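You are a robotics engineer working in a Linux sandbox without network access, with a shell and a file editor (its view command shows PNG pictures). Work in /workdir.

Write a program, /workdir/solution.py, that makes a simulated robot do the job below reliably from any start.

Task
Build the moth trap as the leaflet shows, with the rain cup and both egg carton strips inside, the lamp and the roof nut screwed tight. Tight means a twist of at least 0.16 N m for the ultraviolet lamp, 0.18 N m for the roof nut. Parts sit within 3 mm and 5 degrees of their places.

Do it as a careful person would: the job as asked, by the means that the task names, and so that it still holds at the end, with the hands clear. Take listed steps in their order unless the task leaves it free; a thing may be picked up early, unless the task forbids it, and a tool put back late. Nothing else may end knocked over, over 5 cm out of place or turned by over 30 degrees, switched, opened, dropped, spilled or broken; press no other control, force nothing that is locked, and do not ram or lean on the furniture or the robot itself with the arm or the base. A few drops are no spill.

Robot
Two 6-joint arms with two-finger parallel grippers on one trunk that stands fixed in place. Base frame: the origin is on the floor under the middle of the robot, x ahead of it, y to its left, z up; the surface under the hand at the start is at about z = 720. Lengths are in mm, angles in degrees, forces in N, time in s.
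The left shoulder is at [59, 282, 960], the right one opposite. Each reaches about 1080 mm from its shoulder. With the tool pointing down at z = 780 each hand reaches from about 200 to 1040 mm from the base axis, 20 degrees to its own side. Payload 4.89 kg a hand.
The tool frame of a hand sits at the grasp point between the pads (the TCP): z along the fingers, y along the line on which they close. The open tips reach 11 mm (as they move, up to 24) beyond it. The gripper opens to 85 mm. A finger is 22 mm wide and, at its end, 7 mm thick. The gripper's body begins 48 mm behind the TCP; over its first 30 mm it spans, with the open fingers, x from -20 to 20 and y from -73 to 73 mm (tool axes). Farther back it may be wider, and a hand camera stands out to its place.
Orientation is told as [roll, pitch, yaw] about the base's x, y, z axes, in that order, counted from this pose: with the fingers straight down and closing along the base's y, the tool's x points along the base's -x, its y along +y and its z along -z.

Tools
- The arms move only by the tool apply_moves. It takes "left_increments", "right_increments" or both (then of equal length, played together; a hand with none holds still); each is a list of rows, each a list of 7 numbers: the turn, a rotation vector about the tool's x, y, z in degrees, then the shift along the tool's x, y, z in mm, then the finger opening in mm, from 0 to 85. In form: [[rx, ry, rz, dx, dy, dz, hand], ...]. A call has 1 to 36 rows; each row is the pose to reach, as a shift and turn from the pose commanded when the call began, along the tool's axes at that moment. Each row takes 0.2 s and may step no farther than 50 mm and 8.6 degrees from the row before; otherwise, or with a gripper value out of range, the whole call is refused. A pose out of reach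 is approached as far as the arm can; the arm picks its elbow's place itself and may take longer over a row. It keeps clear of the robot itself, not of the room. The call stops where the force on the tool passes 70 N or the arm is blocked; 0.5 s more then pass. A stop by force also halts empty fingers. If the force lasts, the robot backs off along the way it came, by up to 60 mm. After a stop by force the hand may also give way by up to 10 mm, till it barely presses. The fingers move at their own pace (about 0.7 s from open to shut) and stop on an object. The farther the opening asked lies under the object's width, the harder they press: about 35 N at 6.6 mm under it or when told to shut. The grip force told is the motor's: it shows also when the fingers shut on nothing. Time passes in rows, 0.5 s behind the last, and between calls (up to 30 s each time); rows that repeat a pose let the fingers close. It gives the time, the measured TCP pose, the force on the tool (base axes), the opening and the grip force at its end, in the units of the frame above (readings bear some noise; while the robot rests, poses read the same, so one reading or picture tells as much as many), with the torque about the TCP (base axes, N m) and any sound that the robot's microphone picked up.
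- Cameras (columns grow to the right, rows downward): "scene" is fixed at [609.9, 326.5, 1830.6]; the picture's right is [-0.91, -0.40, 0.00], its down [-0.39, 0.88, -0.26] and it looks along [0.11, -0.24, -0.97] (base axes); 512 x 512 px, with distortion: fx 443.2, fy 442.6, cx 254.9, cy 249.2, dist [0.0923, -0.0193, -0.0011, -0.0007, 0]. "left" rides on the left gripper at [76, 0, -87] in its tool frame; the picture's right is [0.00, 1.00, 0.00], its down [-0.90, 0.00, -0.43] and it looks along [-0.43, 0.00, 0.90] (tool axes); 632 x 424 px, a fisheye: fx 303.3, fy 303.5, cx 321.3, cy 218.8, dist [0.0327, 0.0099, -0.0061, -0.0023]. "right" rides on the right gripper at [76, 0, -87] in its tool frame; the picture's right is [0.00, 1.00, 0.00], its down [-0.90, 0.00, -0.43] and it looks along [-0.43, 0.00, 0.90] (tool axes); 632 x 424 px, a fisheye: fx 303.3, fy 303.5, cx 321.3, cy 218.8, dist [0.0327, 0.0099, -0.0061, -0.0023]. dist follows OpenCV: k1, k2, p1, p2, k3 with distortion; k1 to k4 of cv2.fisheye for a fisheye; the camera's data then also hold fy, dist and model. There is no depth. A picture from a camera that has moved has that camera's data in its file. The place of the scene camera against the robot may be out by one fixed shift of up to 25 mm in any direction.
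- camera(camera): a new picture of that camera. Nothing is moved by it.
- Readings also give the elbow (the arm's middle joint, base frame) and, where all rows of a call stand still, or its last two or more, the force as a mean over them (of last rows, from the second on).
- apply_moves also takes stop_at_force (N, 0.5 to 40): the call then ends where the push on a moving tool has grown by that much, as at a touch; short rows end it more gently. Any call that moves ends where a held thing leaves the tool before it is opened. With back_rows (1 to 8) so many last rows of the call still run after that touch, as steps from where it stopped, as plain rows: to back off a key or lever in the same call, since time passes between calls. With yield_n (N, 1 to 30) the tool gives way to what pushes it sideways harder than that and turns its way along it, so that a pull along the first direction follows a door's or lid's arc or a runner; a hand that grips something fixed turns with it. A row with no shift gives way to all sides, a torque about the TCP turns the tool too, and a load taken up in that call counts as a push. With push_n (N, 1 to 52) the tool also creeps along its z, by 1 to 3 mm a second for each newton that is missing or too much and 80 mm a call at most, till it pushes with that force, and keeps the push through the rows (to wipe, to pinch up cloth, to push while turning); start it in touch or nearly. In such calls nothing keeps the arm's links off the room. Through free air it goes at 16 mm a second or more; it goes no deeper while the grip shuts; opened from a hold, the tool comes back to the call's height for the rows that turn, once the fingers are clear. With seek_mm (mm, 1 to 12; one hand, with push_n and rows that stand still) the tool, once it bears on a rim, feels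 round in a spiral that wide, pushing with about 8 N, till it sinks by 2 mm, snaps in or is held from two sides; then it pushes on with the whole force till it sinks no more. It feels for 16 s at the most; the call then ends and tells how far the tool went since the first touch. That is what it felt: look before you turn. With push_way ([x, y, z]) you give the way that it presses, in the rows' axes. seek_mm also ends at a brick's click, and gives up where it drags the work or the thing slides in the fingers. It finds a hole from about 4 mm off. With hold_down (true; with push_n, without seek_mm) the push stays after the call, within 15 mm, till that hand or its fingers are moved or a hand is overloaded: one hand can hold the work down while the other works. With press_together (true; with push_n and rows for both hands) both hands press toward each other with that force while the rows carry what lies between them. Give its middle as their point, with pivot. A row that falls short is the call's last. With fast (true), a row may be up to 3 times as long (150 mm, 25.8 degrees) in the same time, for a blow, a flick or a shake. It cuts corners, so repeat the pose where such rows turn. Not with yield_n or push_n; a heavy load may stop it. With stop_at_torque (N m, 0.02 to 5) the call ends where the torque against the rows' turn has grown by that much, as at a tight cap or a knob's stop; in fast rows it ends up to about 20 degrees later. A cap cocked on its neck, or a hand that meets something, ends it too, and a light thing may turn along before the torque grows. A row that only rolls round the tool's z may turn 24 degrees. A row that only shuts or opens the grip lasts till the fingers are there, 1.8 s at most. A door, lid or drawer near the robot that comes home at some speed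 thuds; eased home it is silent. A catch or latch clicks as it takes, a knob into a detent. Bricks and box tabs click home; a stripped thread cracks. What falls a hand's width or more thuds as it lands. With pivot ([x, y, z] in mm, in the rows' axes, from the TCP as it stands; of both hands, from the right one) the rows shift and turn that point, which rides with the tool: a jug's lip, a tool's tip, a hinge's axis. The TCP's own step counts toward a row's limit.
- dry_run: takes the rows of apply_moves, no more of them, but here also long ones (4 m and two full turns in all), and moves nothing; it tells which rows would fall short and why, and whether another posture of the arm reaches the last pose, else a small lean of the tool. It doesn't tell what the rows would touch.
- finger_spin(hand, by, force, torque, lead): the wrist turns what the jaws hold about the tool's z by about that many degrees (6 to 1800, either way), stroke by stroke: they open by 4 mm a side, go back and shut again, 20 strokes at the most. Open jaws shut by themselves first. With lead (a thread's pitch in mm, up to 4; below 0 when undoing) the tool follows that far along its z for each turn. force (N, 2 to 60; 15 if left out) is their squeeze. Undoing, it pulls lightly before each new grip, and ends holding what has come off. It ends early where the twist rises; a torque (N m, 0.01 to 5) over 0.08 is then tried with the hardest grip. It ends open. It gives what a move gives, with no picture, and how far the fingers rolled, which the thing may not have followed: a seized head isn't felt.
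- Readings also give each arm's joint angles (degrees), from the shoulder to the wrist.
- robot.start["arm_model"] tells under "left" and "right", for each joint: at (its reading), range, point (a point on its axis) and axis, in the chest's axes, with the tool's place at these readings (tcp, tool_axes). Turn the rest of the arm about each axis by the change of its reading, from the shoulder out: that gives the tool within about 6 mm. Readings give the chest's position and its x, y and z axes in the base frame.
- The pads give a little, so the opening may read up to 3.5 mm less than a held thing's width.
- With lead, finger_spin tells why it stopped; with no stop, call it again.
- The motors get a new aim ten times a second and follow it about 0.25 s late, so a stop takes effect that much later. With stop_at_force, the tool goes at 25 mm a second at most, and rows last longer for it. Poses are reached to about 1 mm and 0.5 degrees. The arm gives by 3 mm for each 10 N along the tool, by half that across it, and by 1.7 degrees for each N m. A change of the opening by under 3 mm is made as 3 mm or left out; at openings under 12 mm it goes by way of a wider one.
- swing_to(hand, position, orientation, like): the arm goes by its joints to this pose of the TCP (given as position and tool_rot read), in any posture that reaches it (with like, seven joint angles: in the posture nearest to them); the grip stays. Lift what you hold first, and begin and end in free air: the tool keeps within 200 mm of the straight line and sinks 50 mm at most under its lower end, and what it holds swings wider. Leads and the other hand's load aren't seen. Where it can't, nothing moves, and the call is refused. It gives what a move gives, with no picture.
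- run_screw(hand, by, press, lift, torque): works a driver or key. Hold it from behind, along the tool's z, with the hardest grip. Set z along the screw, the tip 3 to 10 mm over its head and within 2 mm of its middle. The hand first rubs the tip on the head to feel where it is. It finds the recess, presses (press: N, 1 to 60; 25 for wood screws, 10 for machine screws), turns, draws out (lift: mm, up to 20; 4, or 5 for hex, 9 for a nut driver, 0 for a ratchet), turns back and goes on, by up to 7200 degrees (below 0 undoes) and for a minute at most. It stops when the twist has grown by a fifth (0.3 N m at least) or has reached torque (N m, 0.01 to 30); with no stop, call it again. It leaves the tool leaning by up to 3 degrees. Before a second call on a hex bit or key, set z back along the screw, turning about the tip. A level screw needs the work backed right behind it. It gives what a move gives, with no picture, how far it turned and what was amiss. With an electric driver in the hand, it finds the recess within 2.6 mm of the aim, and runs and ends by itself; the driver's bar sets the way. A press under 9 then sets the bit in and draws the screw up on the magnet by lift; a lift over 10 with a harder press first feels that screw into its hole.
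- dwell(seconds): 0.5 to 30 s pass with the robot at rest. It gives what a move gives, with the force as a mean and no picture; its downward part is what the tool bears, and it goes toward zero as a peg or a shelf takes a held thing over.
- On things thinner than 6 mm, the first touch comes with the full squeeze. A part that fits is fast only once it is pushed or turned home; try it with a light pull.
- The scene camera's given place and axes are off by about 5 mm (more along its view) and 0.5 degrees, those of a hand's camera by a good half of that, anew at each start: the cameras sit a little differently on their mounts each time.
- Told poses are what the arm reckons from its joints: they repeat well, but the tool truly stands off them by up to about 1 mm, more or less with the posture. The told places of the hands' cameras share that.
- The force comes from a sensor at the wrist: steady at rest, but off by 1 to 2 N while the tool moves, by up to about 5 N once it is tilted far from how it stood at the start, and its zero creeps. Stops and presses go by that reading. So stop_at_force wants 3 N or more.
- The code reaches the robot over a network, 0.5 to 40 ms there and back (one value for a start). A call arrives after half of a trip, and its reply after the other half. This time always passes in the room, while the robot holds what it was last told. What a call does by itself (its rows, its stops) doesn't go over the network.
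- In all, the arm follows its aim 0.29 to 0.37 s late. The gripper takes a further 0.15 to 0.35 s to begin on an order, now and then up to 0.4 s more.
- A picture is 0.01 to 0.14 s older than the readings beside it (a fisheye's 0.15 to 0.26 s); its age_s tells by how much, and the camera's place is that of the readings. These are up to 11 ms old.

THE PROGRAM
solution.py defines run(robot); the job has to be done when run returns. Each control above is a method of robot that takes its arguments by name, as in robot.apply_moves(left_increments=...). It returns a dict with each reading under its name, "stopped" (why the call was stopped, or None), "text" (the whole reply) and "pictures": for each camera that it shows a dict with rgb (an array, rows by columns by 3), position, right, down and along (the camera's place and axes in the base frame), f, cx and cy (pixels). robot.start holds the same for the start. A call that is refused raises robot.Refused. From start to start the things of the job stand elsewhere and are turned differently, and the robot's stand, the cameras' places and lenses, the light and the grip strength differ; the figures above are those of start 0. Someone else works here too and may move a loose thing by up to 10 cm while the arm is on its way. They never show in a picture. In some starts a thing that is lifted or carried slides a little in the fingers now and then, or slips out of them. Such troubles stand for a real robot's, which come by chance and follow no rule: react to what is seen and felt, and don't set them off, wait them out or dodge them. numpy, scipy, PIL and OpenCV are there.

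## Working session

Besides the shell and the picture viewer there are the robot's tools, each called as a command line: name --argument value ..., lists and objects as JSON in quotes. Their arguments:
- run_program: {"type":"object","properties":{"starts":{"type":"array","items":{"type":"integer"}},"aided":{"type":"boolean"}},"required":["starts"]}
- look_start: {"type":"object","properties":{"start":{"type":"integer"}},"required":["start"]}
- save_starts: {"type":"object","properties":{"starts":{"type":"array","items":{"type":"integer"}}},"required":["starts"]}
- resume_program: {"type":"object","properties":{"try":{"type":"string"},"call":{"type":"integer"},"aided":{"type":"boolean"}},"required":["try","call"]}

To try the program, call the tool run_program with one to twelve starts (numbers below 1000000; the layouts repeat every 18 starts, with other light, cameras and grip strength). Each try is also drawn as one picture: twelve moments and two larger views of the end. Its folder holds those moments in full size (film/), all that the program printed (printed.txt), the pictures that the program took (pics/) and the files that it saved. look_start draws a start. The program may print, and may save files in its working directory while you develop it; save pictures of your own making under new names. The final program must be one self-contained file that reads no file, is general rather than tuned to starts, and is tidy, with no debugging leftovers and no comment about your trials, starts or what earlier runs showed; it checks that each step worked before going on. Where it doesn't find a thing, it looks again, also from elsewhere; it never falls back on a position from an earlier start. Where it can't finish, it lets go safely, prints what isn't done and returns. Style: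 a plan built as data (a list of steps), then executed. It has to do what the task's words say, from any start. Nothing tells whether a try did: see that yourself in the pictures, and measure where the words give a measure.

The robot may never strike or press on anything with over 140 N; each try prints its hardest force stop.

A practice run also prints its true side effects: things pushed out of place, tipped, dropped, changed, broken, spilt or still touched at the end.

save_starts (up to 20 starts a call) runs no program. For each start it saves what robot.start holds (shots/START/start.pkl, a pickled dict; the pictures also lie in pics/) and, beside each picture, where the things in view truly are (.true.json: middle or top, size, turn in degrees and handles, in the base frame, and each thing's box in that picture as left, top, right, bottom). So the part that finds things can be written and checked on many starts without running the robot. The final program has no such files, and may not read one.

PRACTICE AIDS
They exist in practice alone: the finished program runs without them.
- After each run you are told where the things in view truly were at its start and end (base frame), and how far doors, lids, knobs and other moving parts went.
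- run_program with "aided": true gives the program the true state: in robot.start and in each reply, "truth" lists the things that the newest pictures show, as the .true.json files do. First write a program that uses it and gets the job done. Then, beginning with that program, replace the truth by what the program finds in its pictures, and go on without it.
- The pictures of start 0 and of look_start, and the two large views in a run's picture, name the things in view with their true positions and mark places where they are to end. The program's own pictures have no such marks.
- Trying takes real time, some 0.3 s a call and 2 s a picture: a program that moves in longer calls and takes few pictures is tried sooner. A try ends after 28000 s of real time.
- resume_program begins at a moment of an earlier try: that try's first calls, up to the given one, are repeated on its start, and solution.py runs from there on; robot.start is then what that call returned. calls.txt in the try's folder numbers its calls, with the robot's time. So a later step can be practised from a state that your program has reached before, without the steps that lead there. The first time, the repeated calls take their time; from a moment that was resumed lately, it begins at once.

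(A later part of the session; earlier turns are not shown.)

```bash
cd /workdir && cat src/p3*.py
```

```text
# ---------------------------------------------------------------- moving

MOST_STRETCH, MOST_ROLL = 808, 165  # what is asked at most of an arm's two long links, and of its wrist
MOST_LEAN, MOST_ROWS = 58, 36       # of the tool; of a call


class Hand:
    """One arm with its gripper and camera."""

    def __init__(self, robot, side):
        self.robot, self.side = robot, side
        self.sign = 1 if side == 'left' else -1
        self.shoulder = np.array([60.0, 420.0 * self.sign, 960.0])     # on the axis of its first joint
        self.lens = Lens()
        self.load = None            # the part that it holds
        self.grasp = None           # that part's pose in the tool frame
        self.grasp_seen = None      # and the pose that its edges show there
        self.source = None          # that part's pose when it was gripped
        self.opening = 85.0         # the opening last asked for
        self.read(robot.start)

    def read(self, reply):
        roll, pitch, yaw = reply[self.side + '_tool_rot']
        self.pose = upright(*reply[self.side + '_position'], yaw) @ turn(y=pitch) @ turn(x=roll) @ TOOL_DOWN
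        self.gap = reply[self.side + '_finger_gap']
        self.grip_force = reply[self.side + '_finger_force']
        self.force = np.array(reply[self.side + '_force'])
        self.torque = np.array(reply[self.side + '_torque'])
        self.stopped = reply.get('stopped')
        if self.load:
            self.load.pose = self.pose @ self.grasp

    def call(self, control, **arguments):
        try:
            reply = getattr(self.robot, control)(**arguments)
        except self.robot.Refused as refusal:
            raise Trouble(f'the robot refused {control}: {refusal}') from refusal
        self.read(reply)
        if self.load and (self.grip_force < 4 or self.gap < 0.4 * self.load.grip.width):
            part, self.load = self.load, None
            part.fallen = True
            raise Lost(part, 'slipped out of the fingers')
        return reply

    def note_load(self, part, tool, seen):
        self.load, self.source = part, part.pose
        self.grasp, self.grasp_seen = inverse(tool) @ part.pose, inverse(tool) @ seen

    def note_slide(self, drop):
        """Notes that the load hangs so much lower in the fingers than it did."""
        slide = inverse(self.pose) @ shift(z=-drop) @ self.pose
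        self.grasp, self.grasp_seen = slide @ self.grasp, slide @ self.grasp_seen
        self.load.pose = self.pose @ self.grasp

    def wrist(self, pose):
        """The wrist's three joints at this pose of the tool, from the tool inwards."""
        along = pose[:3, 2]
        first = pose[:3, 3] - 242 * along
        x, y, _ = first - self.shoulder
        heading = math.atan2(y, x) + self.sign * math.asin(min(1, 138 / math.hypot(x, y)))
        sideways = np.array([-math.sin(heading), math.cos(heading), 0])
        ahead = np.cross(along, sideways)
        second = first - 100 * ahead / np.linalg.norm(ahead)
        return first, second, second + 138 * self.sign * sideways

    def posture(self, pose):
        """How far the arm is stretched and the wrist is rolled at this pose of the tool."""
        first, second, third = self.wrist(pose)
        roll = math.atan2(np.cross(first - second, pose[:3, 0]) @ pose[:3, 2], (second - first) @ pose[:3, 0])
        return np.linalg.norm(third - self.shoulder), math.degrees(roll)

    def underside(self, pose):
        """Points under the wrist and the forearm at this pose of the tool."""
        first, second, third = self.wrist(pose)
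        span = np.linalg.norm(third - self.shoulder)
        elbow = (third + self.shoulder) / 2 + [0, 0, math.sqrt(max(0, 410 ** 2 - span ** 2 / 4))]
        line = np.vstack([np.linspace(a, b, count) for a, b, count in ((first, second, 3), (second, third, 4), (third, elbow, 10))])
        return (line[:, None] + lattice((-36, 36), (-36, 36), (-42, -42), spacing=36)).reshape(-1, 3)

    def reaches(self, pose, spare=0):
        stretch, roll = self.posture(pose)
        return stretch <= MOST_STRETCH - spare and abs(roll) <= MOST_ROLL - spare

    def drawn_in(self, pose, most=MOST_STRETCH):
        """The pose, shifted level towards the shoulder as far as the arm needs."""
        way = (self.shoulder - pose[:3, 3]) * [1, 1, 0]
        for _ in range(100):
            if self.posture(pose)[0] <= most:
                break
            pose = shift(*(4 * way / np.linalg.norm(way))) @ pose
        return pose

    def path(self, target, step):
        """Poses on the way to the target: straight as far as the arm reaches, and turning as the wrist allows."""
        start = self.pose
        (stretch, roll), (last_stretch, last_roll) = self.posture(start), self.posture(target)
        (twist, tip), (last_twist, last_tip) = twist_and_tip(start), twist_and_tip(target)
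        swing = last_roll - roll + wrap(last_twist - twist - last_roll + roll)
        way = (target - start)[:3, 3]

        def pose_at(share):
            attitude = turn(*(tip + share * (last_tip - tip))) @ tool_pose(0, 0, 0, twist + share * swing)
            return self.drawn_in(shift(*(start[:3, 3] + share * way)) @ attitude, max(MOST_STRETCH, stretch, last_stretch) + 2)
        count = max(1, math.ceil(np.linalg.norm(way) / step), math.ceil((abs(swing) + np.linalg.norm(last_tip - tip)) / 8))
        for count in range(count, 4 * count, 2):
            poses = [pose_at(share) for share in np.arange(count + 1) / count]
            if np.linalg.norm(np.diff(np.array(poses)[:, :3, 3], axis=0), axis=1).max() < 49:
                break
        return poses[1:]

    def play(self, poses, **options):
        """Runs through the poses in one call."""
        steps = [six_of(inverse(self.pose) @ pose) for pose in poses]
        rows = [[*map(float, step[3:]), *map(float, step[:3]), float(self.opening)] for step in steps]
        return self.call('apply_moves', **{self.side + '_increments': rows}, **options)

    def move(self, target, step=45.0, **options):
        """Goes straight to the target; tells whether it went all the way."""
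        for _ in range(8):
            poses = self.path(target, step)
            self.play((poses + [target])[:MOST_ROWS], **options)
            if self.stopped or len(poses) < MOST_ROWS:
                break
        return not self.stopped

    def go(self, target, step=45.0, **options):
        """Goes straight to the target, which must lie in free air."""
        for _ in range(2):
            if not self.move(target, step, **options):
                raise Trouble(f'the {self.side} arm was stopped: {self.stopped}')
            if np.linalg.norm((self.pose - target)[:3, 3]) < 4:
                return
        raise Trouble(f'the {self.side} arm fell short of its aim')

    def rise(self, height, step=30.0):
        self.go(self.drawn_in(shift(z=height) @ self.pose), step)

    def set_opening(self, opening):
        self.opening = opening
        self.play([self.pose] * 2)

    def look(self):
        picture = self.robot.camera(camera=self.side)['pictures'][self.side]
        return View(picture, self.lens, self.pose, self.gap)
```

```bash
cd /workdir && sed -n '345,470p' src/p1_geometry.py
```

```text
    fitted: bool = False        # it sits in its place in the trap
    lost: bool = False          # it has to be looked for
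    fallen: bool = False        # it does not stand upright on the table or in its rack
    origin: np.ndarray = None   # where it last stood
    hold: Optional[Grip] = None                     # how it is held while fallen, if not in the usual way
    failed: list = field(default_factory=list)      # tool poses at which it was not got hold of

    @property
    def top(self):
        return self.pose[2, 3] + self.shape.height

    @property
    def bottom(self):
        return carried(self.pose, corners(self.shape.solids))[:, 2].min() - 0.4

    @property
    def middle(self):
        return (self.pose @ shift(z=self.shape.height / 2))[:3, 3]

    @property
    def grip(self):
        return self.hold if self.fallen and self.hold else self.shape.grip


def level_distance(half, points):
    """How far points lie outside a rectangle or circle about the origin; below 0 inside."""
    if len(half) == 1:
        return np.hypot(points[..., 0], points[..., 1]) - half[0]
    beyond = np.abs(points[..., :2]) - half
    return np.linalg.norm(np.maximum(beyond, 0), axis=-1) + np.minimum(beyond.max(-1), 0)


def lattice(*spans, spacing):
    axes = [np.linspace(low, high, 1 + math.ceil((high - low) / spacing)) for low, high in spans]
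    return np.stack(np.meshgrid(*axes, indexing='ij'), -1).reshape(-1, len(spans))


def corners(solids):
    """Points whose hull is that of the solids."""
    return np.vstack([lattice(*np.reshape(solid, (3, 2)), spacing=999) if len(solid) == 6 else
                      np.vstack([circle(solid[0], z, ANY)[::2, :3] for z in solid[1:]]) for solid in solids])


def grown(solids, margin):
    return [np.add(solid, margin * np.array([-1, 1] * 3 if len(solid) == 6 else [1, -1, 1])) for solid in solids]


def footprint(half, pose):
    """Points that cover a rectangle or circle about this pose."""
    length, width = half[0], half[-1]
    points = lattice((-length, length), (-width, width), (0, 0), spacing=12)
    if len(half) == 1:
        points *= (length / np.maximum(np.linalg.norm(points, axis=1), length))[:, None]
    return carried(pose, points)


def room_around(points, parts):
    """The least level distance by which points that come down from above miss these parts."""
    room = 100.0
    for part in parts:
        local = carried(inverse(part.pose), points)
        for solid in part.shape.solids:
            low = local[local[:, 2] < solid[-1] + 4]
            if len(low):
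                span = np.reshape(solid[:4], (2, 2)) if len(solid) == 6 else np.array([[-solid[0], solid[0]]])
                room = min(room, level_distance(np.diff(span)[:, 0] / 2, low[:, :2] - span.mean(1)).min())
    return room


def tip_reach(gap):
    """How far the finger tips reach beyond the TCP at this opening."""
    sine = 0.649 - (85 - gap) / 114.3
    return 10.5 + 57.15 * (math.sqrt(1 - sine * sine) - 0.761)


def gripper_solids(gap):
    half, tip = gap / 2, tip_reach(gap)
    solids = [(-22, 22, -78, 78, -120, -45)]
    for x, inner, outer, z0, z1 in ((12, half - 1, half + 13, tip - 40, tip + 1), (20, half - 6, 78, -60, tip - 36)):
        solids += [(-x, x, inner, outer, z0, z1), (-x, x, -outer, -inner, z0, z1)]
    return solids


def finger_tips(gap):
    """Points on the ends of the fingers, in the tool frame."""
    tips = lattice((-11, 11), (gap / 2, gap / 2 + 8), (tip_reach(gap), tip_reach(gap)), spacing=6)
    return np.vstack([tips, tips * [1, -1, 1]])


@lru_cache(maxsize=None)
def gripper_points(gap):
    """Points on the fingers, knuckles, body, camera and wrist, in the tool frame."""
    half, tip = gap / 2, tip_reach(gap)
    slices = ((11, half, half + 9, tip - 20), (12, half, half + 12, tip - 32), (20, half - 6, half + 31, tip - 41),
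              (20, 0, min(73, half + 38), -48), (20, 40, 73, -72))
    links = np.vstack([lattice((-x, x), (inner, outer), (z, z), spacing=11) for x, inner, outer, z in slices])
    wrist = [circle(48 + 12 * (z < -180), z, ANY)[::4, :3] for z in range(-90, -300, -25)]
    return np.vstack([finger_tips(gap), links, links * [1, -1, 1], lattice((-62, 42), (-42, 42), (-74, -74), spacing=14),
                      lattice((56, 102), (-24, 24), (-72, -72), spacing=12), *wrist])


def hidden(eye, points, pose, solids):
    """Which of the points these solids hide from the eye."""
    back = inverse(pose)
    eye = carried(back, eye)
    way = carried(back, points) - eye
    way[np.abs(way) < 1e-9] = 1e-9
    end = 1 - 0.6 / np.linalg.norm(way, axis=1)
    covered = np.zeros(len(points), bool)
    for solid in solids:
        if len(solid) == 6:
            t0, t1 = (np.array(solid[0::2]) - eye) / way, (np.array(solid[1::2]) - eye) / way
            enter, leave = np.minimum(t0, t1).max(1), np.maximum(t0, t1).min(1)
        else:
            radius, z0, z1 = solid
            a, b = (way[:, :2] ** 2).sum(1), way[:, :2] @ eye[:2]
            root = np.sqrt(np.maximum(b * b - a * (eye[:2] @ eye[:2] - radius ** 2), 0))
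            t0, t1 = (z0 - eye[2]) / way[:, 2], (z1 - eye[2]) / way[:, 2]
            enter = np.maximum((-b - root) / a, np.minimum(t0, t1))
            leave = np.minimum((-b + root) / a, np.maximum(t0, t1))
        covered |= (enter < leave) & (leave > 0) & (enter < end)
    return covered
```

```bash
cd /workdir && cat src/p4*.py
```

```text
# ---------------------------------------------------------------- the bench and what stands on it

KIT = ((TUB, 1), (LID, 1), (ROOF, 1), (CUP, 1), (NUT, 1), (LAMP, 1), (STRIP, 2))
# Places to look from, for the left hand (mirrored for the right): x, y, z, yaw, lean.
SURVEY = ((680, 340, 1020, 0, 2), (790, 330, 1000, 85, -8), (790, 330, 1000, -85, 0), (700, 70, 1000, 0, 0))
LOOKOUTS = ((870, 150, 980, -20, 8), (900, 420, 980, 0, 8), (640, 480, 1000, 10, -12), (620, 200, 1000, -15, -12),
            (760, 0, 1000, -60, -5), (820, 520, 1000, 70, -5))


def standing(pose, z):
    """The pose, set upright with its foot at z."""
    return upright(pose[0, 3], pose[1, 3], z, yaw_of(pose))


class Bench:
    """The two hands, and what is known about the parts on the table."""

    def __init__(self, robot):
        self.hands = [Hand(robot, 'left'), Hand(robot, 'right')]
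        self.parts = []
        self.table = TABLE_GUESS
        self.table_room = None      # map: how far each spot of the table is from its edge or from foreign things

    def loose(self, shape):
        return [part for part in self.parts if part.shape is shape and not part.fitted]

    def fitted(self, shape):
        return [part for part in self.parts if part.shape is shape and part.fitted]

    def besides(self, *parts):
        """The other parts that stand on the table or sit in the trap."""
        return [part for part in self.parts if part not in parts and not self.holder(part) and not part.fallen]

    def travel(self, hand, target):
        """Takes the hand to the target, high enough to clear what stands near its way."""
        for other in self.hands:
            home = tool_pose(480, 500 * other.sign, 1020, 0)
            if other is not hand and other.sign * (other.pose[1, 3] - target[1, 3]) < 480 and apart(other.pose, home) > 20:
                self.cruise(other, home)
        self.cruise(hand, target)

    def clear_level(self, hand, way, lean=0.0):
        """How high the tool must be at these places for it and its load to clear what stands there."""
        zones = [(140, -40), (80, tip_reach(hand.gap))]         # how far each part of the hand reaches out, and down
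        if max(lean, tilt_of(hand.pose)) > 26:
            zones += [(140, 15), (300, -60)]
        if hand.load:
            points = carried(hand.grasp, corners(hand.load.shape.solids))
            if hand.load.fallen:
                zones.append(np.linalg.norm(points, axis=1).max() + [14, 0])
            else:
                zones.append((np.linalg.norm(hand.load.shape.half) + 14, hand.pose[2, 3] - hand.load.bottom))
        level = self.table + max(hang for _, hang in zones) + 12
        for part in self.besides():
            distance = level_distance(part.shape.half, carried(inverse(part.pose), way)).min()
            level = max([level] + [part.top + hang + 18 for radius, hang in zones if distance < radius])
        return level

    def cruise(self, hand, target):
        way = np.array([hand.pose] + hand.path(target, 15))[:, :3, 3]
        level = max(way[0, 2], way[-1, 2], self.clear_level(hand, way, tilt_of(target)))
        step = 25 if hand.load else 45
        if level > way[0, 2] + 4:
            hand.rise(level - way[0, 2], step)
        if level > way[-1, 2] + 4:
            hand.go(hand.drawn_in(shift(z=level - way[-1, 2]) @ target), step)
        hand.go(target, step)

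    def look_from(self, hand, place):
        x, y, z, yaw, lean = place
        self.travel(hand, hand.drawn_in(tool_pose(x, y * hand.sign, z, yaw * hand.sign, lean)))
        return hand.look()

    def spot(self, views, shape, count=1, area=FIELD):
        """Adds up to count parts of this kind that the views show standing on the table."""
        z = self.table + shape.stands
        fits = detect(views, shape, z, area, count, self.parts)
        self.parts += [Part(shape, standing(found.pose, z)) for found in fits]
        return len(fits)

    def spot_rack(self, views, lamp):
        """Adds the rack and its vanes, which stand in a row beside the lamp."""
        z = self.table + VANE.stands
        guesses = [upright(*lamp.pose[:2, 3], z, yaw) @ shift(y=-RACK_SOCKET) for yaw in range(0, 360, 4)]
        found = max((fit(best_views(views, ROW, guess, 2), ROW, guess, STANDING, 5, [lamp]) for guess in guesses),
                    key=lambda f: f.support * f.score)
        if found.good and apart(found.pose @ shift(y=RACK_SOCKET), lamp.pose) < 8:
            self.parts += [Part(VANE, standing(found.pose, z) @ shift(y=y)) for y in RACK_SLOTS]
            self.parts.append(Part(RACK, standing(found.pose, self.table)))

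    def spot_kit(self, views):
        """Adds what the views show of the parts that are still missing; tells whether all are known."""
        for shape, count in KIT:
            if len(self.loose(shape)) < count:
                self.spot(views, shape, count - len(self.loose(shape)))
        if self.loose(LAMP) and not self.loose(RACK):
            self.spot_rack(views, self.loose(LAMP)[0])
        return bool(self.loose(RACK)) and all(len(self.loose(shape)) == count for shape, count in KIT)

    def survey(self):
        """Looks over the table, finds the parts and works out how the cameras sit."""
        views = {hand: [self.look_from(hand, place) for place in SURVEY] for hand in self.hands}
        for own in views.values():
            learn_table_colour(own)
            find_pads(own)
        every = [view for own in views.values() for view in own]
        self.spot_kit(every)
        marks = [part for part in self.parts if part.shape in (TUB, LID, ROOF, CUP, NUT, LAMP)]
        self.table = np.mean([calibrate(own, marks, self.table) for own in views.values()])
        for part in self.parts:
            part.pose = standing(part.pose, self.table + part.shape.stands)
        for place, hand in [(place, hand) for place in LOOKOUTS for hand in self.hands]:
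            if self.spot_kit(every):
                break
            every.append(self.look_from(hand, place))
        self.map_table(every)

    def map_table(self, views):
        """Maps the table: the wide, smooth stretch of its colour, with the gaps that the parts leave in it."""
        speck, bulge = np.ones((9, 9), np.uint8), np.ones((21, 121), np.uint8)
        masks = [np.uint8(view.from_above(self.table, FIELD, 'wood')[1] > 0.5) for view in views]
        wood = np.max([cv2.morphologyEx(mask, cv2.MORPH_OPEN, speck) for mask in masks], axis=0)
        cells = np.dstack([*(np.indices(wood.shape) + 0.5) * CELL, np.zeros(wood.shape)]) + [FIELD[0], FIELD[2], 0]
        for part in self.parts:
            wood |= level_distance(part.shape.half, carried(inverse(part.pose), cells)) < 15 + 0.25 * part.shape.height
        wood = cv2.morphologyEx(wood, cv2.MORPH_CLOSE, speck)
        wood &= cv2.morphologyEx(np.uint8(binary_fill_holes(wood)), cv2.MORPH_OPEN, bulge)
        self.table_room = cv2.distanceTransform(wood, cv2.DIST_L2, 5) * CELL

    def on_table(self, points):
        """How far the points are from the table's edge and from foreign things."""
        cells = ((points[..., :2] - [FIELD[0], FIELD[2]]) / CELL).astype(int).clip(0, np.array(self.table_room.shape) - 1)
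        return self.table_room[cells[..., 0], cells[..., 1]]

    def find(self, shape):
        """A loose part of this kind; if none is known, it is looked for from one place after another."""
        views = []
        for place, hand in [(place, hand) for place in LOOKOUTS + SURVEY for hand in self.hands]:
            if self.loose(shape):
                break
            views.append(self.look_from(hand, place))
            self.spot(views, shape)
        if not self.loose(shape):
            raise Trouble(f'the {shape.name} was not found')
        return self.loose(shape)[0]

    def holder(self, part):
        return next((hand for hand in self.hands if hand.load is part), None)

    def nearest_hand(self, pose):
        return min(self.hands, key=lambda hand: math.hypot(*(pose[:2, 3] - hand.shoulder[:2])))

    def measure_rack(self, views):
        rack = self.loose(RACK)[0]
        found = fit(views, RACK, rack.pose, STANDING, 12, self.besides(rack))
        if found.good and found.count > 50:
            self.note_seen(rack, found.pose, self.table)

    def look_round(self, x, y, height):
        """Three views of a place, from different sides."""
        hand, views = self.nearest_hand(shift(x, y)), []
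        hand.opening = 85
        for swing in (0, 70, -70):
            tool = hand.drawn_in(tool_pose(x, y, self.table + height, math.degrees(math.atan2(y - hand.shoulder[1], x)) + swing))
            self.travel(hand, hand.drawn_in(shift(z=max(0, self.clear_level(hand, tool[None, :3, 3]) - tool[2, 3])) @ tool))
            views.append(hand.look())
        return views

    def find_standing(self, views, part, area):
        """The best fit of a lost part that stands upright: where it was before, on the table or on another part."""
        others = self.besides(part)
        before = fit(views, part.shape, part.pose if part.fitted else part.origin, NEAR, 5, others)
        fits = [before] if before.good and before.count > 70 else []
        if part.shape is not VANE:
            level = detect(views, part.shape, part.pose[2, 3] if part.fitted else self.table, area, 1, others)
            fits += [f for f in level if self.on_table(f.pose[:3, 3]) > 0]
            for under in [other for other in others if other.shape.deck and not part.fitted]:
                on_top = detect(views, part.shape, under.pose[2, 3] + under.shape.deck, area, 1, self.besides(part, under))
                fits += [f for f in on_top if level_distance(under.shape.half, (inverse(under.pose) @ f.pose)[:3, 3]) < 0]
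        return max(fits, key=lambda f: f.score, default=None)

    def locate(self, views, part, x, y):
        """Finds a lost part in the views of a place, standing or fallen; tells whether it was there."""
        area, others = (x - 240, x + 240, y - 240, y + 240), self.besides(part)
        stands = self.find_standing(views, part, area)
        if not part.fitted and not (stands and stands.support > part.shape.proof + 0.2):
            fits = detect_fallen(views, part.shape, self.table, area, others, lambda points: self.on_table(points) > 2)
            lies = max(fits, key=lambda f: f.score, default=None)
            if lies and not (stands and stands.score > 0.85 * lies.score):
                part.pose, part.lost, part.fallen = lies.pose, False, True
                if part.shape is VANE and tilt_of(part.pose) < 3 and abs(part.bottom - self.table - VANE.stands) < 3:
                    part.pose, part.fallen = upright(*part.middle[:2], self.table + VANE.stands, yaw_of(part.pose)), False
                return True
        if stands:
            self.note_seen(part, stands.pose, stands.pose[2, 3])
            part.lost = part.fallen = False
        return bool(stands)

    def search(self, part):
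        """Looks for a lost part, first where it was last seen and then all over the table; gives the views of it."""
        last = part.middle[:2]
        elsewhere = sorted(lattice((700, 900), (-520, 620), spacing=290), key=lambda place: np.linalg.norm(place - last))
        if not (part.fitted or part.fallen):
            part.origin, part.fallen = part.pose, True
        for x, y in [last] + elsewhere:
            views = self.look_round(x, y, 185 + part.shape.half[0])
            if self.locate(views, part, x, y):
                return views
        raise Lost(part, 'was not found again')

    def shift_part(self, part, pose):
        """Notes a new pose for a part; what is fitted to it goes along."""
        change = pose @ inverse(part.pose)
        for moved in [p for p in self.parts if p.fitted] if part.fitted else [part]:
            moved.pose = change @ moved.pose

    def note_seen(self, part, pose, z):
        """Notes where a part was seen to stand; of the headings that look alike, it keeps the nearest to its last."""
        turned = wrap(yaw_of(pose) - yaw_of(part.pose), part.shape.period) if part.shape.period else 0
        self.shift_part(part, upright(*pose[:2, 3], z, yaw_of(part.pose) + turned))

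    def look(self, hand):
        """Takes a picture, and measures in it whether the hand's load has slid."""
        view = hand.look()
        if hand.load and hand.load.shape is not VANE and not hand.load.fallen:      # a vane is seen edge on
            seen = view.tool @ hand.grasp_seen
            fits = [fit([view], hand.load.shape, shift(z=-drop) @ seen, SLID, 3.5, self.besides()) for drop in range(0, 16, 2)]
            found = max(fits, key=lambda f: f.score)
            drop = seen[2, 3] - found.pose[2, 3]
            if drop > 1.5 and found.good and (found.score > 1.1 * fits[0].score or seen[2, 3] - fits[0].pose[2, 3] > 1.5):
                hand.note_slide(drop)
        if hand.load:
            view.held = Part(hand.load.shape, hand.load.pose)
        return view

    def look_down_on(self, hand, part, tool, aside=0.0):
        """Looks at a part with the hand turned and as high as at this pose, but with the camera
        over the part's middle, or so far beside it, as nearly as the arm can."""
        way = (part.pose - tool @ hand.lens.mount)[:3, 3] * [1, 1, 0]
        sideways = tool[:3, 1] * math.copysign(aside, tool[:3, 1] @ (hand.shoulder - tool[:3, 3]))
        tool = hand.drawn_in(shift(*(way + sideways)) @ tool)
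        self.travel(hand, hand.drawn_in(shift(z=max(0, self.clear_level(hand, tool[None, :3, 3]) - tool[2, 3])) @ tool))
        return self.look(hand)

    def refine(self, views, part):
        """Measures a part closely from two sides; tells whether it stands where it was last seen."""
        others = self.besides(part)
        near = fit(views[-1:], part.shape, part.pose, UPRIGHT, 5, others)
        if near.expected > 40 and near.support < part.shape.proof - 0.12:
            return False
        found = fit(views, part.shape, part.pose, UPRIGHT, 3.5, others)
        if found.good:
            self.note_seen(part, found.pose, found.pose[2, 3])
        return found.good

    def follow(self, view, part):
        """Measures a part that someone may have moved; tells how far it is from where it was last seen."""
        before, others = part.pose, self.besides(part)
        found = max((fit([view], part.shape, before, UPRIGHT, span, others) for span in (8, 3.5)), key=lambda f: f.score)
        if found.support < 0.75 and part.shape is not VANE:
            x, y, z = before[:3, 3]
            for elsewhere in detect([view], part.shape, z, (x - 160, x + 160, y - 160, y + 160), 1, others):
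                if elsewhere.score > 1.15 * found.score and self.on_table(elsewhere.pose[:3, 3]) > 0:
                    found = elsewhere
        if not found.good:
            raise Lost(part, 'is not where it was')
        self.note_seen(part, found.pose, before[2, 3])
        return apart(before, part.pose)
```

```bash
cd /workdir && cat src/p5*.py
```

```text
# ---------------------------------------------------------------- picking up and putting down

HIGH_LOOK, LOW_LOOK = 110, 32       # how far over the grip the hand stops to look
SPIRAL = [0.65 * k ** 0.5 * np.array([math.cos(2.4 * k), math.sin(2.4 * k)]) for k in range(16)]


def grips(grip, leans):
    """Tool poses, in the part's frame, at which the fingers can shut on it."""
    def height(lean):           # of the pads' middle, with their lowest corner as high as the tips should be
        return grip.tips + 11 * (abs(math.sin(math.radians(lean))) + abs(math.cos(math.radians(lean))))
    return [turn(z=yaw) @ tool_pose(0, offset, height(lean), 0, lean) @ shift(z=11 - tip_reach(grip.width))
            for lean in leans for yaw in grip.yaws for offset in grip.offsets]


def likenesses(shape, pose):
    """The poses in which the part would look the same."""
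    return [pose @ turn(z=yaw) for yaw in np.arange(0, 360, shape.period or 30)]


def effort(bench, hand, part, tool, headroom, opening=None):
    """How awkward it is to bring the hand down to this pose; infinite where it cannot be done.
    Until the part is gripped, some room is kept in reserve."""
    reserve = 0 if hand.load is part else 3
    if -tool[2, 2] < math.cos(math.radians(MOST_LEAN + 3 - reserve)) or not hand.reaches(shift(z=headroom) @ tool, reserve):
        return math.inf
    points = gripper_points(part.grip.opening if opening is None else opening)
    if carried(tool, points[points[:, 2] < -15])[:, 2].min() < bench.table + 5 + reserve:
        return math.inf
    points = np.vstack([carried(tool, points)] + [hand.underside(tool)] * (tilt_of(tool) > 20))
    room = room_around(points, bench.besides(part))
    if room < 1 + reserve * (not part.fallen):
        return math.inf
    return 0.04 * abs(hand.posture(tool)[1]) + 0.5 * tilt_of(tool) + 0.01 * tilt_of(tool) ** 2 + 2 * max(0, 16 - room)


@dataclass
class Goal:
    """Where a part may be put."""
    poses: list
    headroom: float = 45        # from how far over them the part comes down


def best_pose(bench, hand, part, grasp, goal):
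    """The least effort with which the part, so held, can be put at the goal, and its pose then."""
    efforts = [effort(bench, hand, part, pose @ inverse(grasp), goal.headroom) for pose in goal.poses]
    return min(efforts), goal.poses[int(np.argmin(efforts))]


def choose_grip(bench, part, options, goal, hands=None):
    """The hand and the grip that suit best both for taking the part and for putting it at the goal."""
    ways = sorted(((effort(bench, hand, part, part.pose @ grip, HIGH_LOOK), index, hand, grip)
                   for hand in hands or bench.hands for index, grip in enumerate(options)), key=lambda way: way[:2])
    least, best = math.inf, None
    for taking, _, hand, grip in ways:
        if taking < least:
            total = taking + best_pose(bench, hand, part, inverse(grip), goal)[0]
            if total < least:
                least, best = total, (hand, grip)
    return best


def approach(bench, hand, part, grip):
    """Brings the open hand down round the part, measuring it on the way; tells whether it kept its place."""
    hand.opening = 85
    high = bench.look_down_on(hand, part, shift(z=HIGH_LOOK) @ part.pose @ grip, 70 * (part.shape is VANE))
    if bench.follow(high, part) > 15:
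        return False
    hand.opening = max(part.grip.opening, 50)
    bench.travel(hand, shift(z=LOW_LOOK + 16 * (part.shape is TUB)) @ part.pose @ grip)
    if not bench.refine([high, bench.look(hand)], part):
        return False
    hand.opening = part.grip.opening
    hand.go(shift(z=LOW_LOOK) @ part.pose @ grip)
    hand.go(part.pose @ grip, 3, stop_at_force=6)
    return True


def shut_on(bench, hand, part, grip):
    """Shuts the fingers on the part, which they centre and square, and notes how it sits."""
    hold = part.grip
    hand.set_opening(max(0, hold.width - hold.squeeze))
    if abs(hand.gap - hold.width) > min(3.7, 0.6 * hold.width):
        raise Lost(part, 'is not between the fingers')
    view = hand.look()
    squared = standing(view.tool @ inverse(grip), part.pose[2, 3])
    along = upright(0, 0, 0, yaw_of(view.tool))[:3, 0]
    part.pose = shift(*along * (along @ (part.pose - squared)[:3, 3])) @ squared
    seen = fit([view], part.shape, part.pose, SLID, 3.5, bench.besides(part)).pose
    part.origin = part.pose
    hand.note_load(part, view.tool, seen)


def let_go(hand, part):
    hand.load = None
    hand.set_opening(part.grip.opening)
    if part.grip is VANE.grip:
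        hand.set_opening(6)         # the pads stand it upright if it leans in its slot
    hand.go(shift(z=LOW_LOOK + 10) @ hand.pose, 8)


def take(bench, part, options, goal, hands=None):
    """Shuts a hand on the part and gives that hand; None if no grip suits."""
    for _ in range(4):
        choice = choose_grip(bench, part, options, goal, hands)
        if not choice:
            return None
        hand, grip = choice
        if approach(bench, hand, part, grip):
            shut_on(bench, hand, part, grip)
            return hand
    raise Trouble(f'the {part.shape.name} does not keep still')


def lift(hand, height):
    hand.go(shift(z=height) @ hand.pose, 5, stop_at_force=40)


def hold_at(hand, pose, step=20.0):
    """Brings the load to this pose."""
    hand.go(pose @ inverse(hand.grasp), step)


def free_spots(bench, part, patch, keep_clear=(), roomy=32):
    """Clear spots of the table for a patch of points, near the part and within easy reach; best first."""
    spots = lattice((580, 940), (-560, 620), (bench.table, bench.table), spacing=15)
    points = spots[:, None] + patch
    others = bench.besides(part) + list(keep_clear)
    gaps = [level_distance(other.shape.half, carried(inverse(other.pose), points)).min(1) for other in others]
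    room = np.min([bench.on_table(points).min(1) + 10] + [gap - 0.15 * other.shape.height for gap, other in zip(gaps, others)], axis=0)
    hand = bench.holder(part) or bench.nearest_hand(part.pose)
    reach = np.linalg.norm((spots - hand.shoulder)[:, :2], axis=1)
    cost = 0.1 * np.linalg.norm(spots - part.middle, axis=1) + 2 * (reach - 850).clip(0) + 3 * (roomy - room).clip(0)
    cost += sum(10 * (150 - gap).clip(0) for gap, other in zip(gaps, others) if other.lost)     # it may now stand there
    cost[(room < 11) | (reach > 895)] = math.inf
    best = []
    while len(best) < 10 and cost.min() < math.inf:
        best.append(shift(*spots[cost.argmin()]))
        cost[np.linalg.norm(spots - best[-1][:3, 3], axis=1) < 70] = math.inf
    if not best:
        raise Trouble(f'there is no room for the {part.shape.name}')
    return best


def resting_place(bench, part, keep_clear=()):
    """Where a loose part can stand: a vane in an empty slot of the rack, any other on the table."""
    if part.shape is VANE:
        slots = [bench.loose(RACK)[0].pose @ shift(0, y, VANE.stands) for y in RACK_SLOTS]
        vanes = [other for other in bench.besides(part) if other.shape is VANE]
        return Goal([pose for slot in slots for pose in likenesses(VANE, slot) if all(apart(slot, v.pose) > 20 for v in vanes)], 60)
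    if part.fallen:
        spots = free_spots(bench, part, footprint((np.linalg.norm(part.shape.half),), np.eye(4)), roomy=50)
        return Goal([spot @ turn(z=yaw) for spot in spots for yaw in range(0, 360, 30)])
    heading, hand = turn(z=yaw_of(part.pose)), bench.holder(part)
    spots = free_spots(bench, part, footprint(part.shape.half, heading), keep_clear)
    goals = [Goal(likenesses(part.shape, spot @ heading)) for spot in spots]
    return next((goal for goal in goals if hand and best_pose(bench, hand, part, hand.grasp, goal)[0] < math.inf), goals[0])


def ring(radius, count):
    return [(radius * math.cos(a), radius * math.sin(a)) for a in np.arange(count) * 2 * np.pi / count]


def lower(hand, home, force):
    """Lowers the load until it meets this force; gives how far it then is over its home."""
    hand.move(shift(z=-7 - 0.3 * force) @ home @ inverse(hand.grasp), 1.0, stop_at_force=force)
    return hand.load.pose[2, 3] - home[2, 3]


@dataclass
class Socket:
    """How a part goes into its place.  The heights are counted from where it ends."""
    rim: float                  # at which it would rest on the rim
    inside: float = 4           # under which it is past the rim
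    force: float = 5            # that takes it there
    slack: float = 4            # how far it may slide in the fingers unseen
    feel: bool = True           # it can be set on the rim without tipping in the fingers


def feel_in(hand, socket, home):
    """Lowers the load past the rim.  If it stops too high, a touch on the rim tells whether it has slid
    in the fingers, and then it is tried round about."""
    hold_at(hand, shift(z=socket.rim + socket.slack + 2) @ home)
    if lower(hand, home, socket.force) < socket.inside:
        return
    if socket.feel:
        hand.rise(socket.rim + 3, 3)
        beside = shift(*(5 * (home if hand.load.shape is VANE else hand.pose)[:3, 1])) @ home
        hold_at(hand, shift(z=hand.load.pose[2, 3] - beside[2, 3]) @ beside)
        hand.note_slide(lower(hand, beside, 4) + (beside - home)[2, 3] - socket.rim)
        for offset in SPIRAL:
            hand.rise(max(3, socket.rim + 3 - (hand.load.pose - home)[2, 3]), 2)
            hold_at(hand, shift(z=socket.rim + 3) @ home @ shift(*offset))
            if lower(hand, home @ shift(*offset), socket.force) < socket.inside:
                return
    raise Trouble(f'the {hand.load.shape.name} does not go into its place')


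def rack_vane(bench, hand, slot):
    """Lowers the held vane, one corner first, into a slot of the rack; gives the vane's pose there."""
    rack, cant = bench.loose(RACK)[0], shift(z=2) @ turn(y=4)
    if slot[2, 2] < 0:
        slot, hand.grasp = slot @ END_FOR_END, hand.grasp @ END_FOR_END
    slot = inverse(rack.pose) @ slot
    bench.travel(hand, shift(z=45) @ rack.pose @ slot @ cant @ inverse(hand.grasp))
    view = hand.look()
    if hand.load.fallen:
        held = max((fit([view], VANE, view.tool @ hand.grasp, LOOSE / 2, span) for span in (5, 8)), key=lambda f: f.score)
        if held.support > 0.8:
            hand.grasp = inverse(view.tool) @ held.pose
    view.held = Part(VANE, view.tool @ hand.grasp)
    bench.measure_rack([view])
    feel_in(hand, Socket(RACK.height - VANE.stands, inside=7, force=6, slack=22), rack.pose @ slot @ cant)
    return rack.pose @ slot


def put_down(bench, hand, goal):
    """Puts the load at the goal, on the table or in the rack, or else where it came from; and lets it go."""
    part = hand.load
    least, spot = best_pose(bench, hand, part, hand.grasp, goal)
    if least == math.inf:
        spot = hand.source
    if part.shape is VANE and tilt_of(spot) < 1:
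        spot = part.origin = rack_vane(bench, hand, spot)
    else:
        bench.travel(hand, shift(z=20) @ spot @ inverse(hand.grasp))
        bench.look(hand)
        hand.move(shift(z=-8) @ spot @ inverse(hand.grasp), 1.0, stop_at_force=4)
    let_go(hand, part)
    part.pose, part.lost = spot, part.fallen


def set_aside(bench, part, keep_clear=()):
    """Moves a loose part to a clear spot within easy reach."""
    hand = take(bench, part, grips(part.grip, (0, -8, 8, -16, 16, -24, 24)), resting_place(bench, part, keep_clear))
    if not hand:
        raise Trouble(f'the {part.shape.name} cannot be gripped')
    lift(hand, 20)
    put_down(bench, hand, resting_place(bench, part, keep_clear))
    bench.follow(hand.look(), part)


# ---------------------------------------------------------------- picking up what has fallen

def settle(bench, part):
    """Makes the pose of a fallen part level, and sets it on the table, where it nearly is so."""
    normal, middle = part.pose[:3, 1] * np.sign(part.pose[2, 1]), part.middle
    if part.shape is VANE and normal[2] > math.cos(math.radians(3)):
        part.pose = shift(*middle) @ turn(*np.degrees(np.cross(normal, [0, 0, 1]))) @ shift(*-middle) @ part.pose
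    if part.bottom < bench.table + 3:
        part.pose = shift(z=bench.table - part.bottom) @ part.pose


def upwards(part, tool, height):
    """A step of the tool that gains this height.  At a strip it first keeps off the foot, where the cones are wider."""
    axis = part.pose[:3, 2] * (part.grip is BY_ANY_CONE)
    level, slant = axis * [1, 1, 0], max(0, -axis[2] - max(0, tool[:3, 2] @ axis))
    return [0, 0, height] + min(height, 30) * slant * level / max(level @ level, 0.1)


def clear_of_floor(part, grip):
    """The grip, raised until the finger tips stay over what the part lies on."""
    tool = part.pose @ grip
    floor = part.bottom + 2
    if part.shape is VANE:
        floor = max(part.bottom + 0.5, (tool @ shift(z=tip_reach(part.grip.width) - 11))[2, 3] - 5)
    lack = max(0, floor - carried(tool, finger_tips(part.grip.width))[:, 2].min())
    return inverse(part.pose) @ shift(*upwards(part, tool, lack)) @ tool


def backed_off(part, grip, height):
    """The tool on its way to a fallen part: so far back from the grip, square to the line on which the fingers close."""
    tool = part.pose @ clear_of_floor(part, grip)
    way = upwards(part, tool, height)
    return shift(*(way - (way @ tool[:3, 1]) * tool[:3, 1])) @ tool


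def worth_trying(bench, part, grip, margin):
    """Whether the hand can come down to this grip with this margin, and has not failed there before."""
    tool = part.pose @ grip
    if -tool[2, 2] < math.cos(math.radians(MOST_LEAN)) or abs(tool[2, 1]) > 0.53:
        return False
    if any(np.linalg.norm((tool - old)[:3, 2:] * [60, 1]) < 15 and abs(tool[:3, 1] @ old[:3, 1]) > 0.94 for old in part.failed):
        return False
    way = [carried(backed_off(part, grip, height), gripper_points(part.grip.opening)) for height in (0, 10, 20, 30)]
    return room_around(np.vstack(way), bench.besides(part)) > margin


def grips_as_it_lies(part):
    """The grips by which a fallen part can be stood up."""
    if part.shape is STRIP and part.pose[2, 2] < -0.65:     # its foot covers the cones
        return []
    if part.shape in (LID, ROOF):       # by the round hub
        options = grips(replace(part.grip, yaws=Grip.yaws), range(-32, 33, 8))
    else:
        options = grips(part.grip, range(-180, 180, 4 if part.shape.period else 8))
    aslant = [grip for grip in options if abs(grip[2, 2]) < 0.8]
    options += [shift(z=along) @ grip for grip in aslant for along in {VANE: (12, -22), LAMP: (-15, -30, -40, -50, -62)}.get(part.shape, ())]
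    return options + [END_FOR_END @ grip for grip in options if part.shape is VANE]


def grips_anyhow(part):
    """Grips round the middle of a small part, or across a strip, whichever way it lies."""
    reach = tip_reach(part.grip.width)
    if part.shape is STRIP:
        turns = [turn(x=roll) @ tool_pose(0, 0, 0, yaw, lean)
                 for roll, lean in lattice((0, 345), (-90, 90), spacing=15) for yaw in (0, 180)]
        return [shift(x, 0, 19) @ way @ shift(z=6 + 9 * max(0, -way[2, 2]) - reach) for x in CONES for way in turns]
    return [inverse(part.pose) @ tool_pose(*part.middle, yaw, lean) @ turn(x=side) @ shift(z=8 - reach)
            for yaw, lean, side in lattice((0, 345), (-15, 30), (-30, 30), spacing=15) if part.shape in (CUP, NUT)]


def set_on_table(bench, part, spot, attitude):
    """The pose in which the part, in this attitude, touches the table with its middle over the spot."""
    pose = spot @ attitude @ shift(z=-part.shape.height / 2)
    return shift(z=bench.table - Part(part.shape, pose).bottom) @ pose


def open_spots(bench, part):
    size = math.hypot(part.shape.height / 2, part.shape.half[0])
    spots = free_spots(bench, part, footprint((size,), np.eye(4)), roomy=70)
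    return [spot @ turn(z=yaw) for spot in spots for yaw in range(0, 360, 30)]


def open_place(bench, part):
    """Poses on the open table in which the part lies as it does now."""
    return Goal([set_on_table(bench, part, spot, shift(*-part.pose[:3, 3]) @ part.pose) for spot in open_spots(bench, part)[:36]])


def lying_place(bench, part):
    """Poses on the open table in which the part lies so that it can be stood up."""
    turning = grips(replace(part.grip, yaws=(90, 270), offsets=(0,)), (-54, -36, 36, 54))

    def awkwardness(pose):
        laid = replace(part, pose=pose)
        efforts = [effort(bench, bench.nearest_hand(pose), laid, pose @ clear_of_floor(laid, grip), HIGH_LOOK) for grip in turning]
        return np.minimum(sorted(efforts)[:2], 200).sum()
    poses = [set_on_table(bench, part, spot, turn(x=tilt)) for spot in open_spots(bench, part) for tilt in (-90, 90)]
    return Goal(sorted(poses, key=awkwardness)[:40])


def shut_on_fallen(bench, hand, part, grip, views):
    """Measures a fallen part once more from near by, feels down to it and shuts the fingers on it."""
    hand.opening = 85
    bench.travel(hand, backed_off(part, grip, 70))
    found = fit(views + [hand.look()], part.shape, part.pose, LOOSE, 5, bench.besides(part))
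    if not found.good:
        raise Lost(part, 'is not where it was')
    spin = six_of(inverse(part.pose) @ found.pose)[5] * (not part.shape.period)
    part.pose = found.pose @ turn(z=-spin)
    settle(bench, part)
    part.failed.append(part.pose @ grip)
    hand.set_opening(part.grip.opening)
    stages = ((30, 5, 6), (10, 3, 5), (-3 * (part.shape is VANE), 0.7, 4))
    if not all(hand.move(backed_off(part, grip, height), step, stop_at_force=force) for height, step, force in stages):
        if hand.pose[2, 3] > backed_off(part, grip, 8)[2, 3] and hand.grip_force < 0.8:     # else it is wedged between the fingers
            raise Lost(part, 'cannot be reached')
        floor = carried(hand.pose, finger_tips(hand.gap))[:, 2].min()
        if part.shape is VANE and abs(floor - part.bottom) < 4:
            part.pose = shift(z=floor - part.bottom) @ part.pose
        hand.play([shift(z=0.4 + floor - carried(hand.pose, finger_tips(part.grip.width))[:, 2].min()) @ hand.pose] * 2)
    for width in (part.grip.width, 0.6 * part.grip.width):
        hand.set_opening(max(0, width - part.grip.squeeze))
        if hand.grip_force > 8:
            part.failed.pop()
            hand.note_load(part, hand.pose, part.pose)
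            return
    raise Lost(part, 'is not between the fingers')


def choose_drag(bench, part):
    """The way out into the open for a part that is hemmed in, and a hand and a pose to draw it along there."""
    def room(way):
        spots = np.linspace(way / 6, way, 6) + [*part.middle[:2], bench.table]
        return sum(min(room_around(spot[None], bench.besides(part)), bench.on_table(spot) - 40, 70) for spot in spots)

    spots = [part.middle + x * part.pose[:3, 0] for x in (CONES if part.shape is STRIP else [0])]
    touches = [tool_pose(*spot, yaw, lean) @ shift(z=-tip_reach(0))
               for spot in spots for yaw, lean in lattice((0, 345), (-56, 56), spacing=14)]
    ways = sorted(np.pad(ring(90, 16), ((0, 0), (0, 1))), key=room, reverse=True)[:5]
    if part.shape is STRIP and abs(part.pose[2, 2]) < 0.6:      # drawn towards its foot, it rolls upright
        ways.insert(0, part.pose[:3, 2] * [-52, -52, 0])
    turns = len(part.failed) % len(ways)
    for way in ways[turns:] + ways[:turns]:
        choices = [(max(effort(bench, hand, part, shift(*share * way) @ tool, 60, opening=0) for share in (0, 0.5, 1)), hand, tool)
                   for hand in bench.hands for tool in touches]
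        least, hand, tool = min(choices, key=lambda choice: choice[0])
        if least < math.inf:
            return way, hand, tool
    raise Lost(part, 'cannot be gripped where it lies')


def drag_out(bench, part):
    """Presses the shut fingers lightly on a part that cannot be gripped, and draws it out into the open."""
    way, hand, tool = choose_drag(bench, part)
    part.failed.append(tool)
    hand.opening = 0
    bench.travel(hand, shift(z=20 + part.middle[2] - part.bottom) @ tool)
    for share in (0, 1 / 3, 2 / 3):
        hand.move(shift(*share * way) @ shift(z=-12) @ tool, 1.5, stop_at_force=4)
        if not hand.move(shift(*way / 3) @ shift(z=-1) @ hand.pose, 4, stop_at_force=12):
            break
        hand.rise(2)
    hand.rise(30, 8)
    part.pose = shift(*way) @ part.pose


def stand_up(bench, part, views):
    """Stands a fallen part up; where that cannot be done in one move, takes it to where it can."""
    if not part.shape.period:       # round: its x axis is put level
        part.pose = part.pose @ turn(z=math.degrees(math.atan2(-part.pose[2, 0], part.pose[2, 1])))
    settle(bench, part)
    ways = (({VANE: BY_ITS_EDGES, STRIP: BY_ANY_CONE}, grips_as_it_lies, (resting_place, lying_place, open_place)),
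            ({STRIP: CROSSWISE}, grips_anyhow, (open_place,)))
    for margin, (holds, kind, places) in product((4, 1), ways):
        part.hold = holds.get(part.shape)
        options = [grip for grip in kind(part) if worth_trying(bench, part, grip, margin)]
        raised = [clear_of_floor(part, grip) for grip in options]
        for place in places if options else ():
            goal = place(bench, part)
            goal.poses += [pose @ END_FOR_END for pose in goal.poses if part.shape is VANE]
            choice = choose_grip(bench, part, raised, goal)
            if choice:
                hand, grip = choice
                shut_on_fallen(bench, hand, part, next(plain for plain, high in zip(options, raised) if high is grip), views)
                lift(hand, 30)
                put_down(bench, hand, goal)
                return
    drag_out(bench, part)


def retrieve(bench, part):
    """Finds a lost part, and sees to it that it stands where it can be taken."""
    if part.shape is VANE:
        bench.measure_rack(bench.look_round(*bench.loose(RACK)[0].middle[:2], 200))
    for _ in range(5):
        views = bench.search(part)
        if not part.fallen:
            return
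        for tub in bench.fitted(TUB):
            if part.shape in (CUP, STRIP) and apart(tub.pose, part.pose) < 150:     # it may have been nudged
                bench.locate(views, tub, *tub.pose[:2, 3])
        part.lost = True
        stand_up(bench, part, views)
    raise Lost(part, 'does not stay upright')
```

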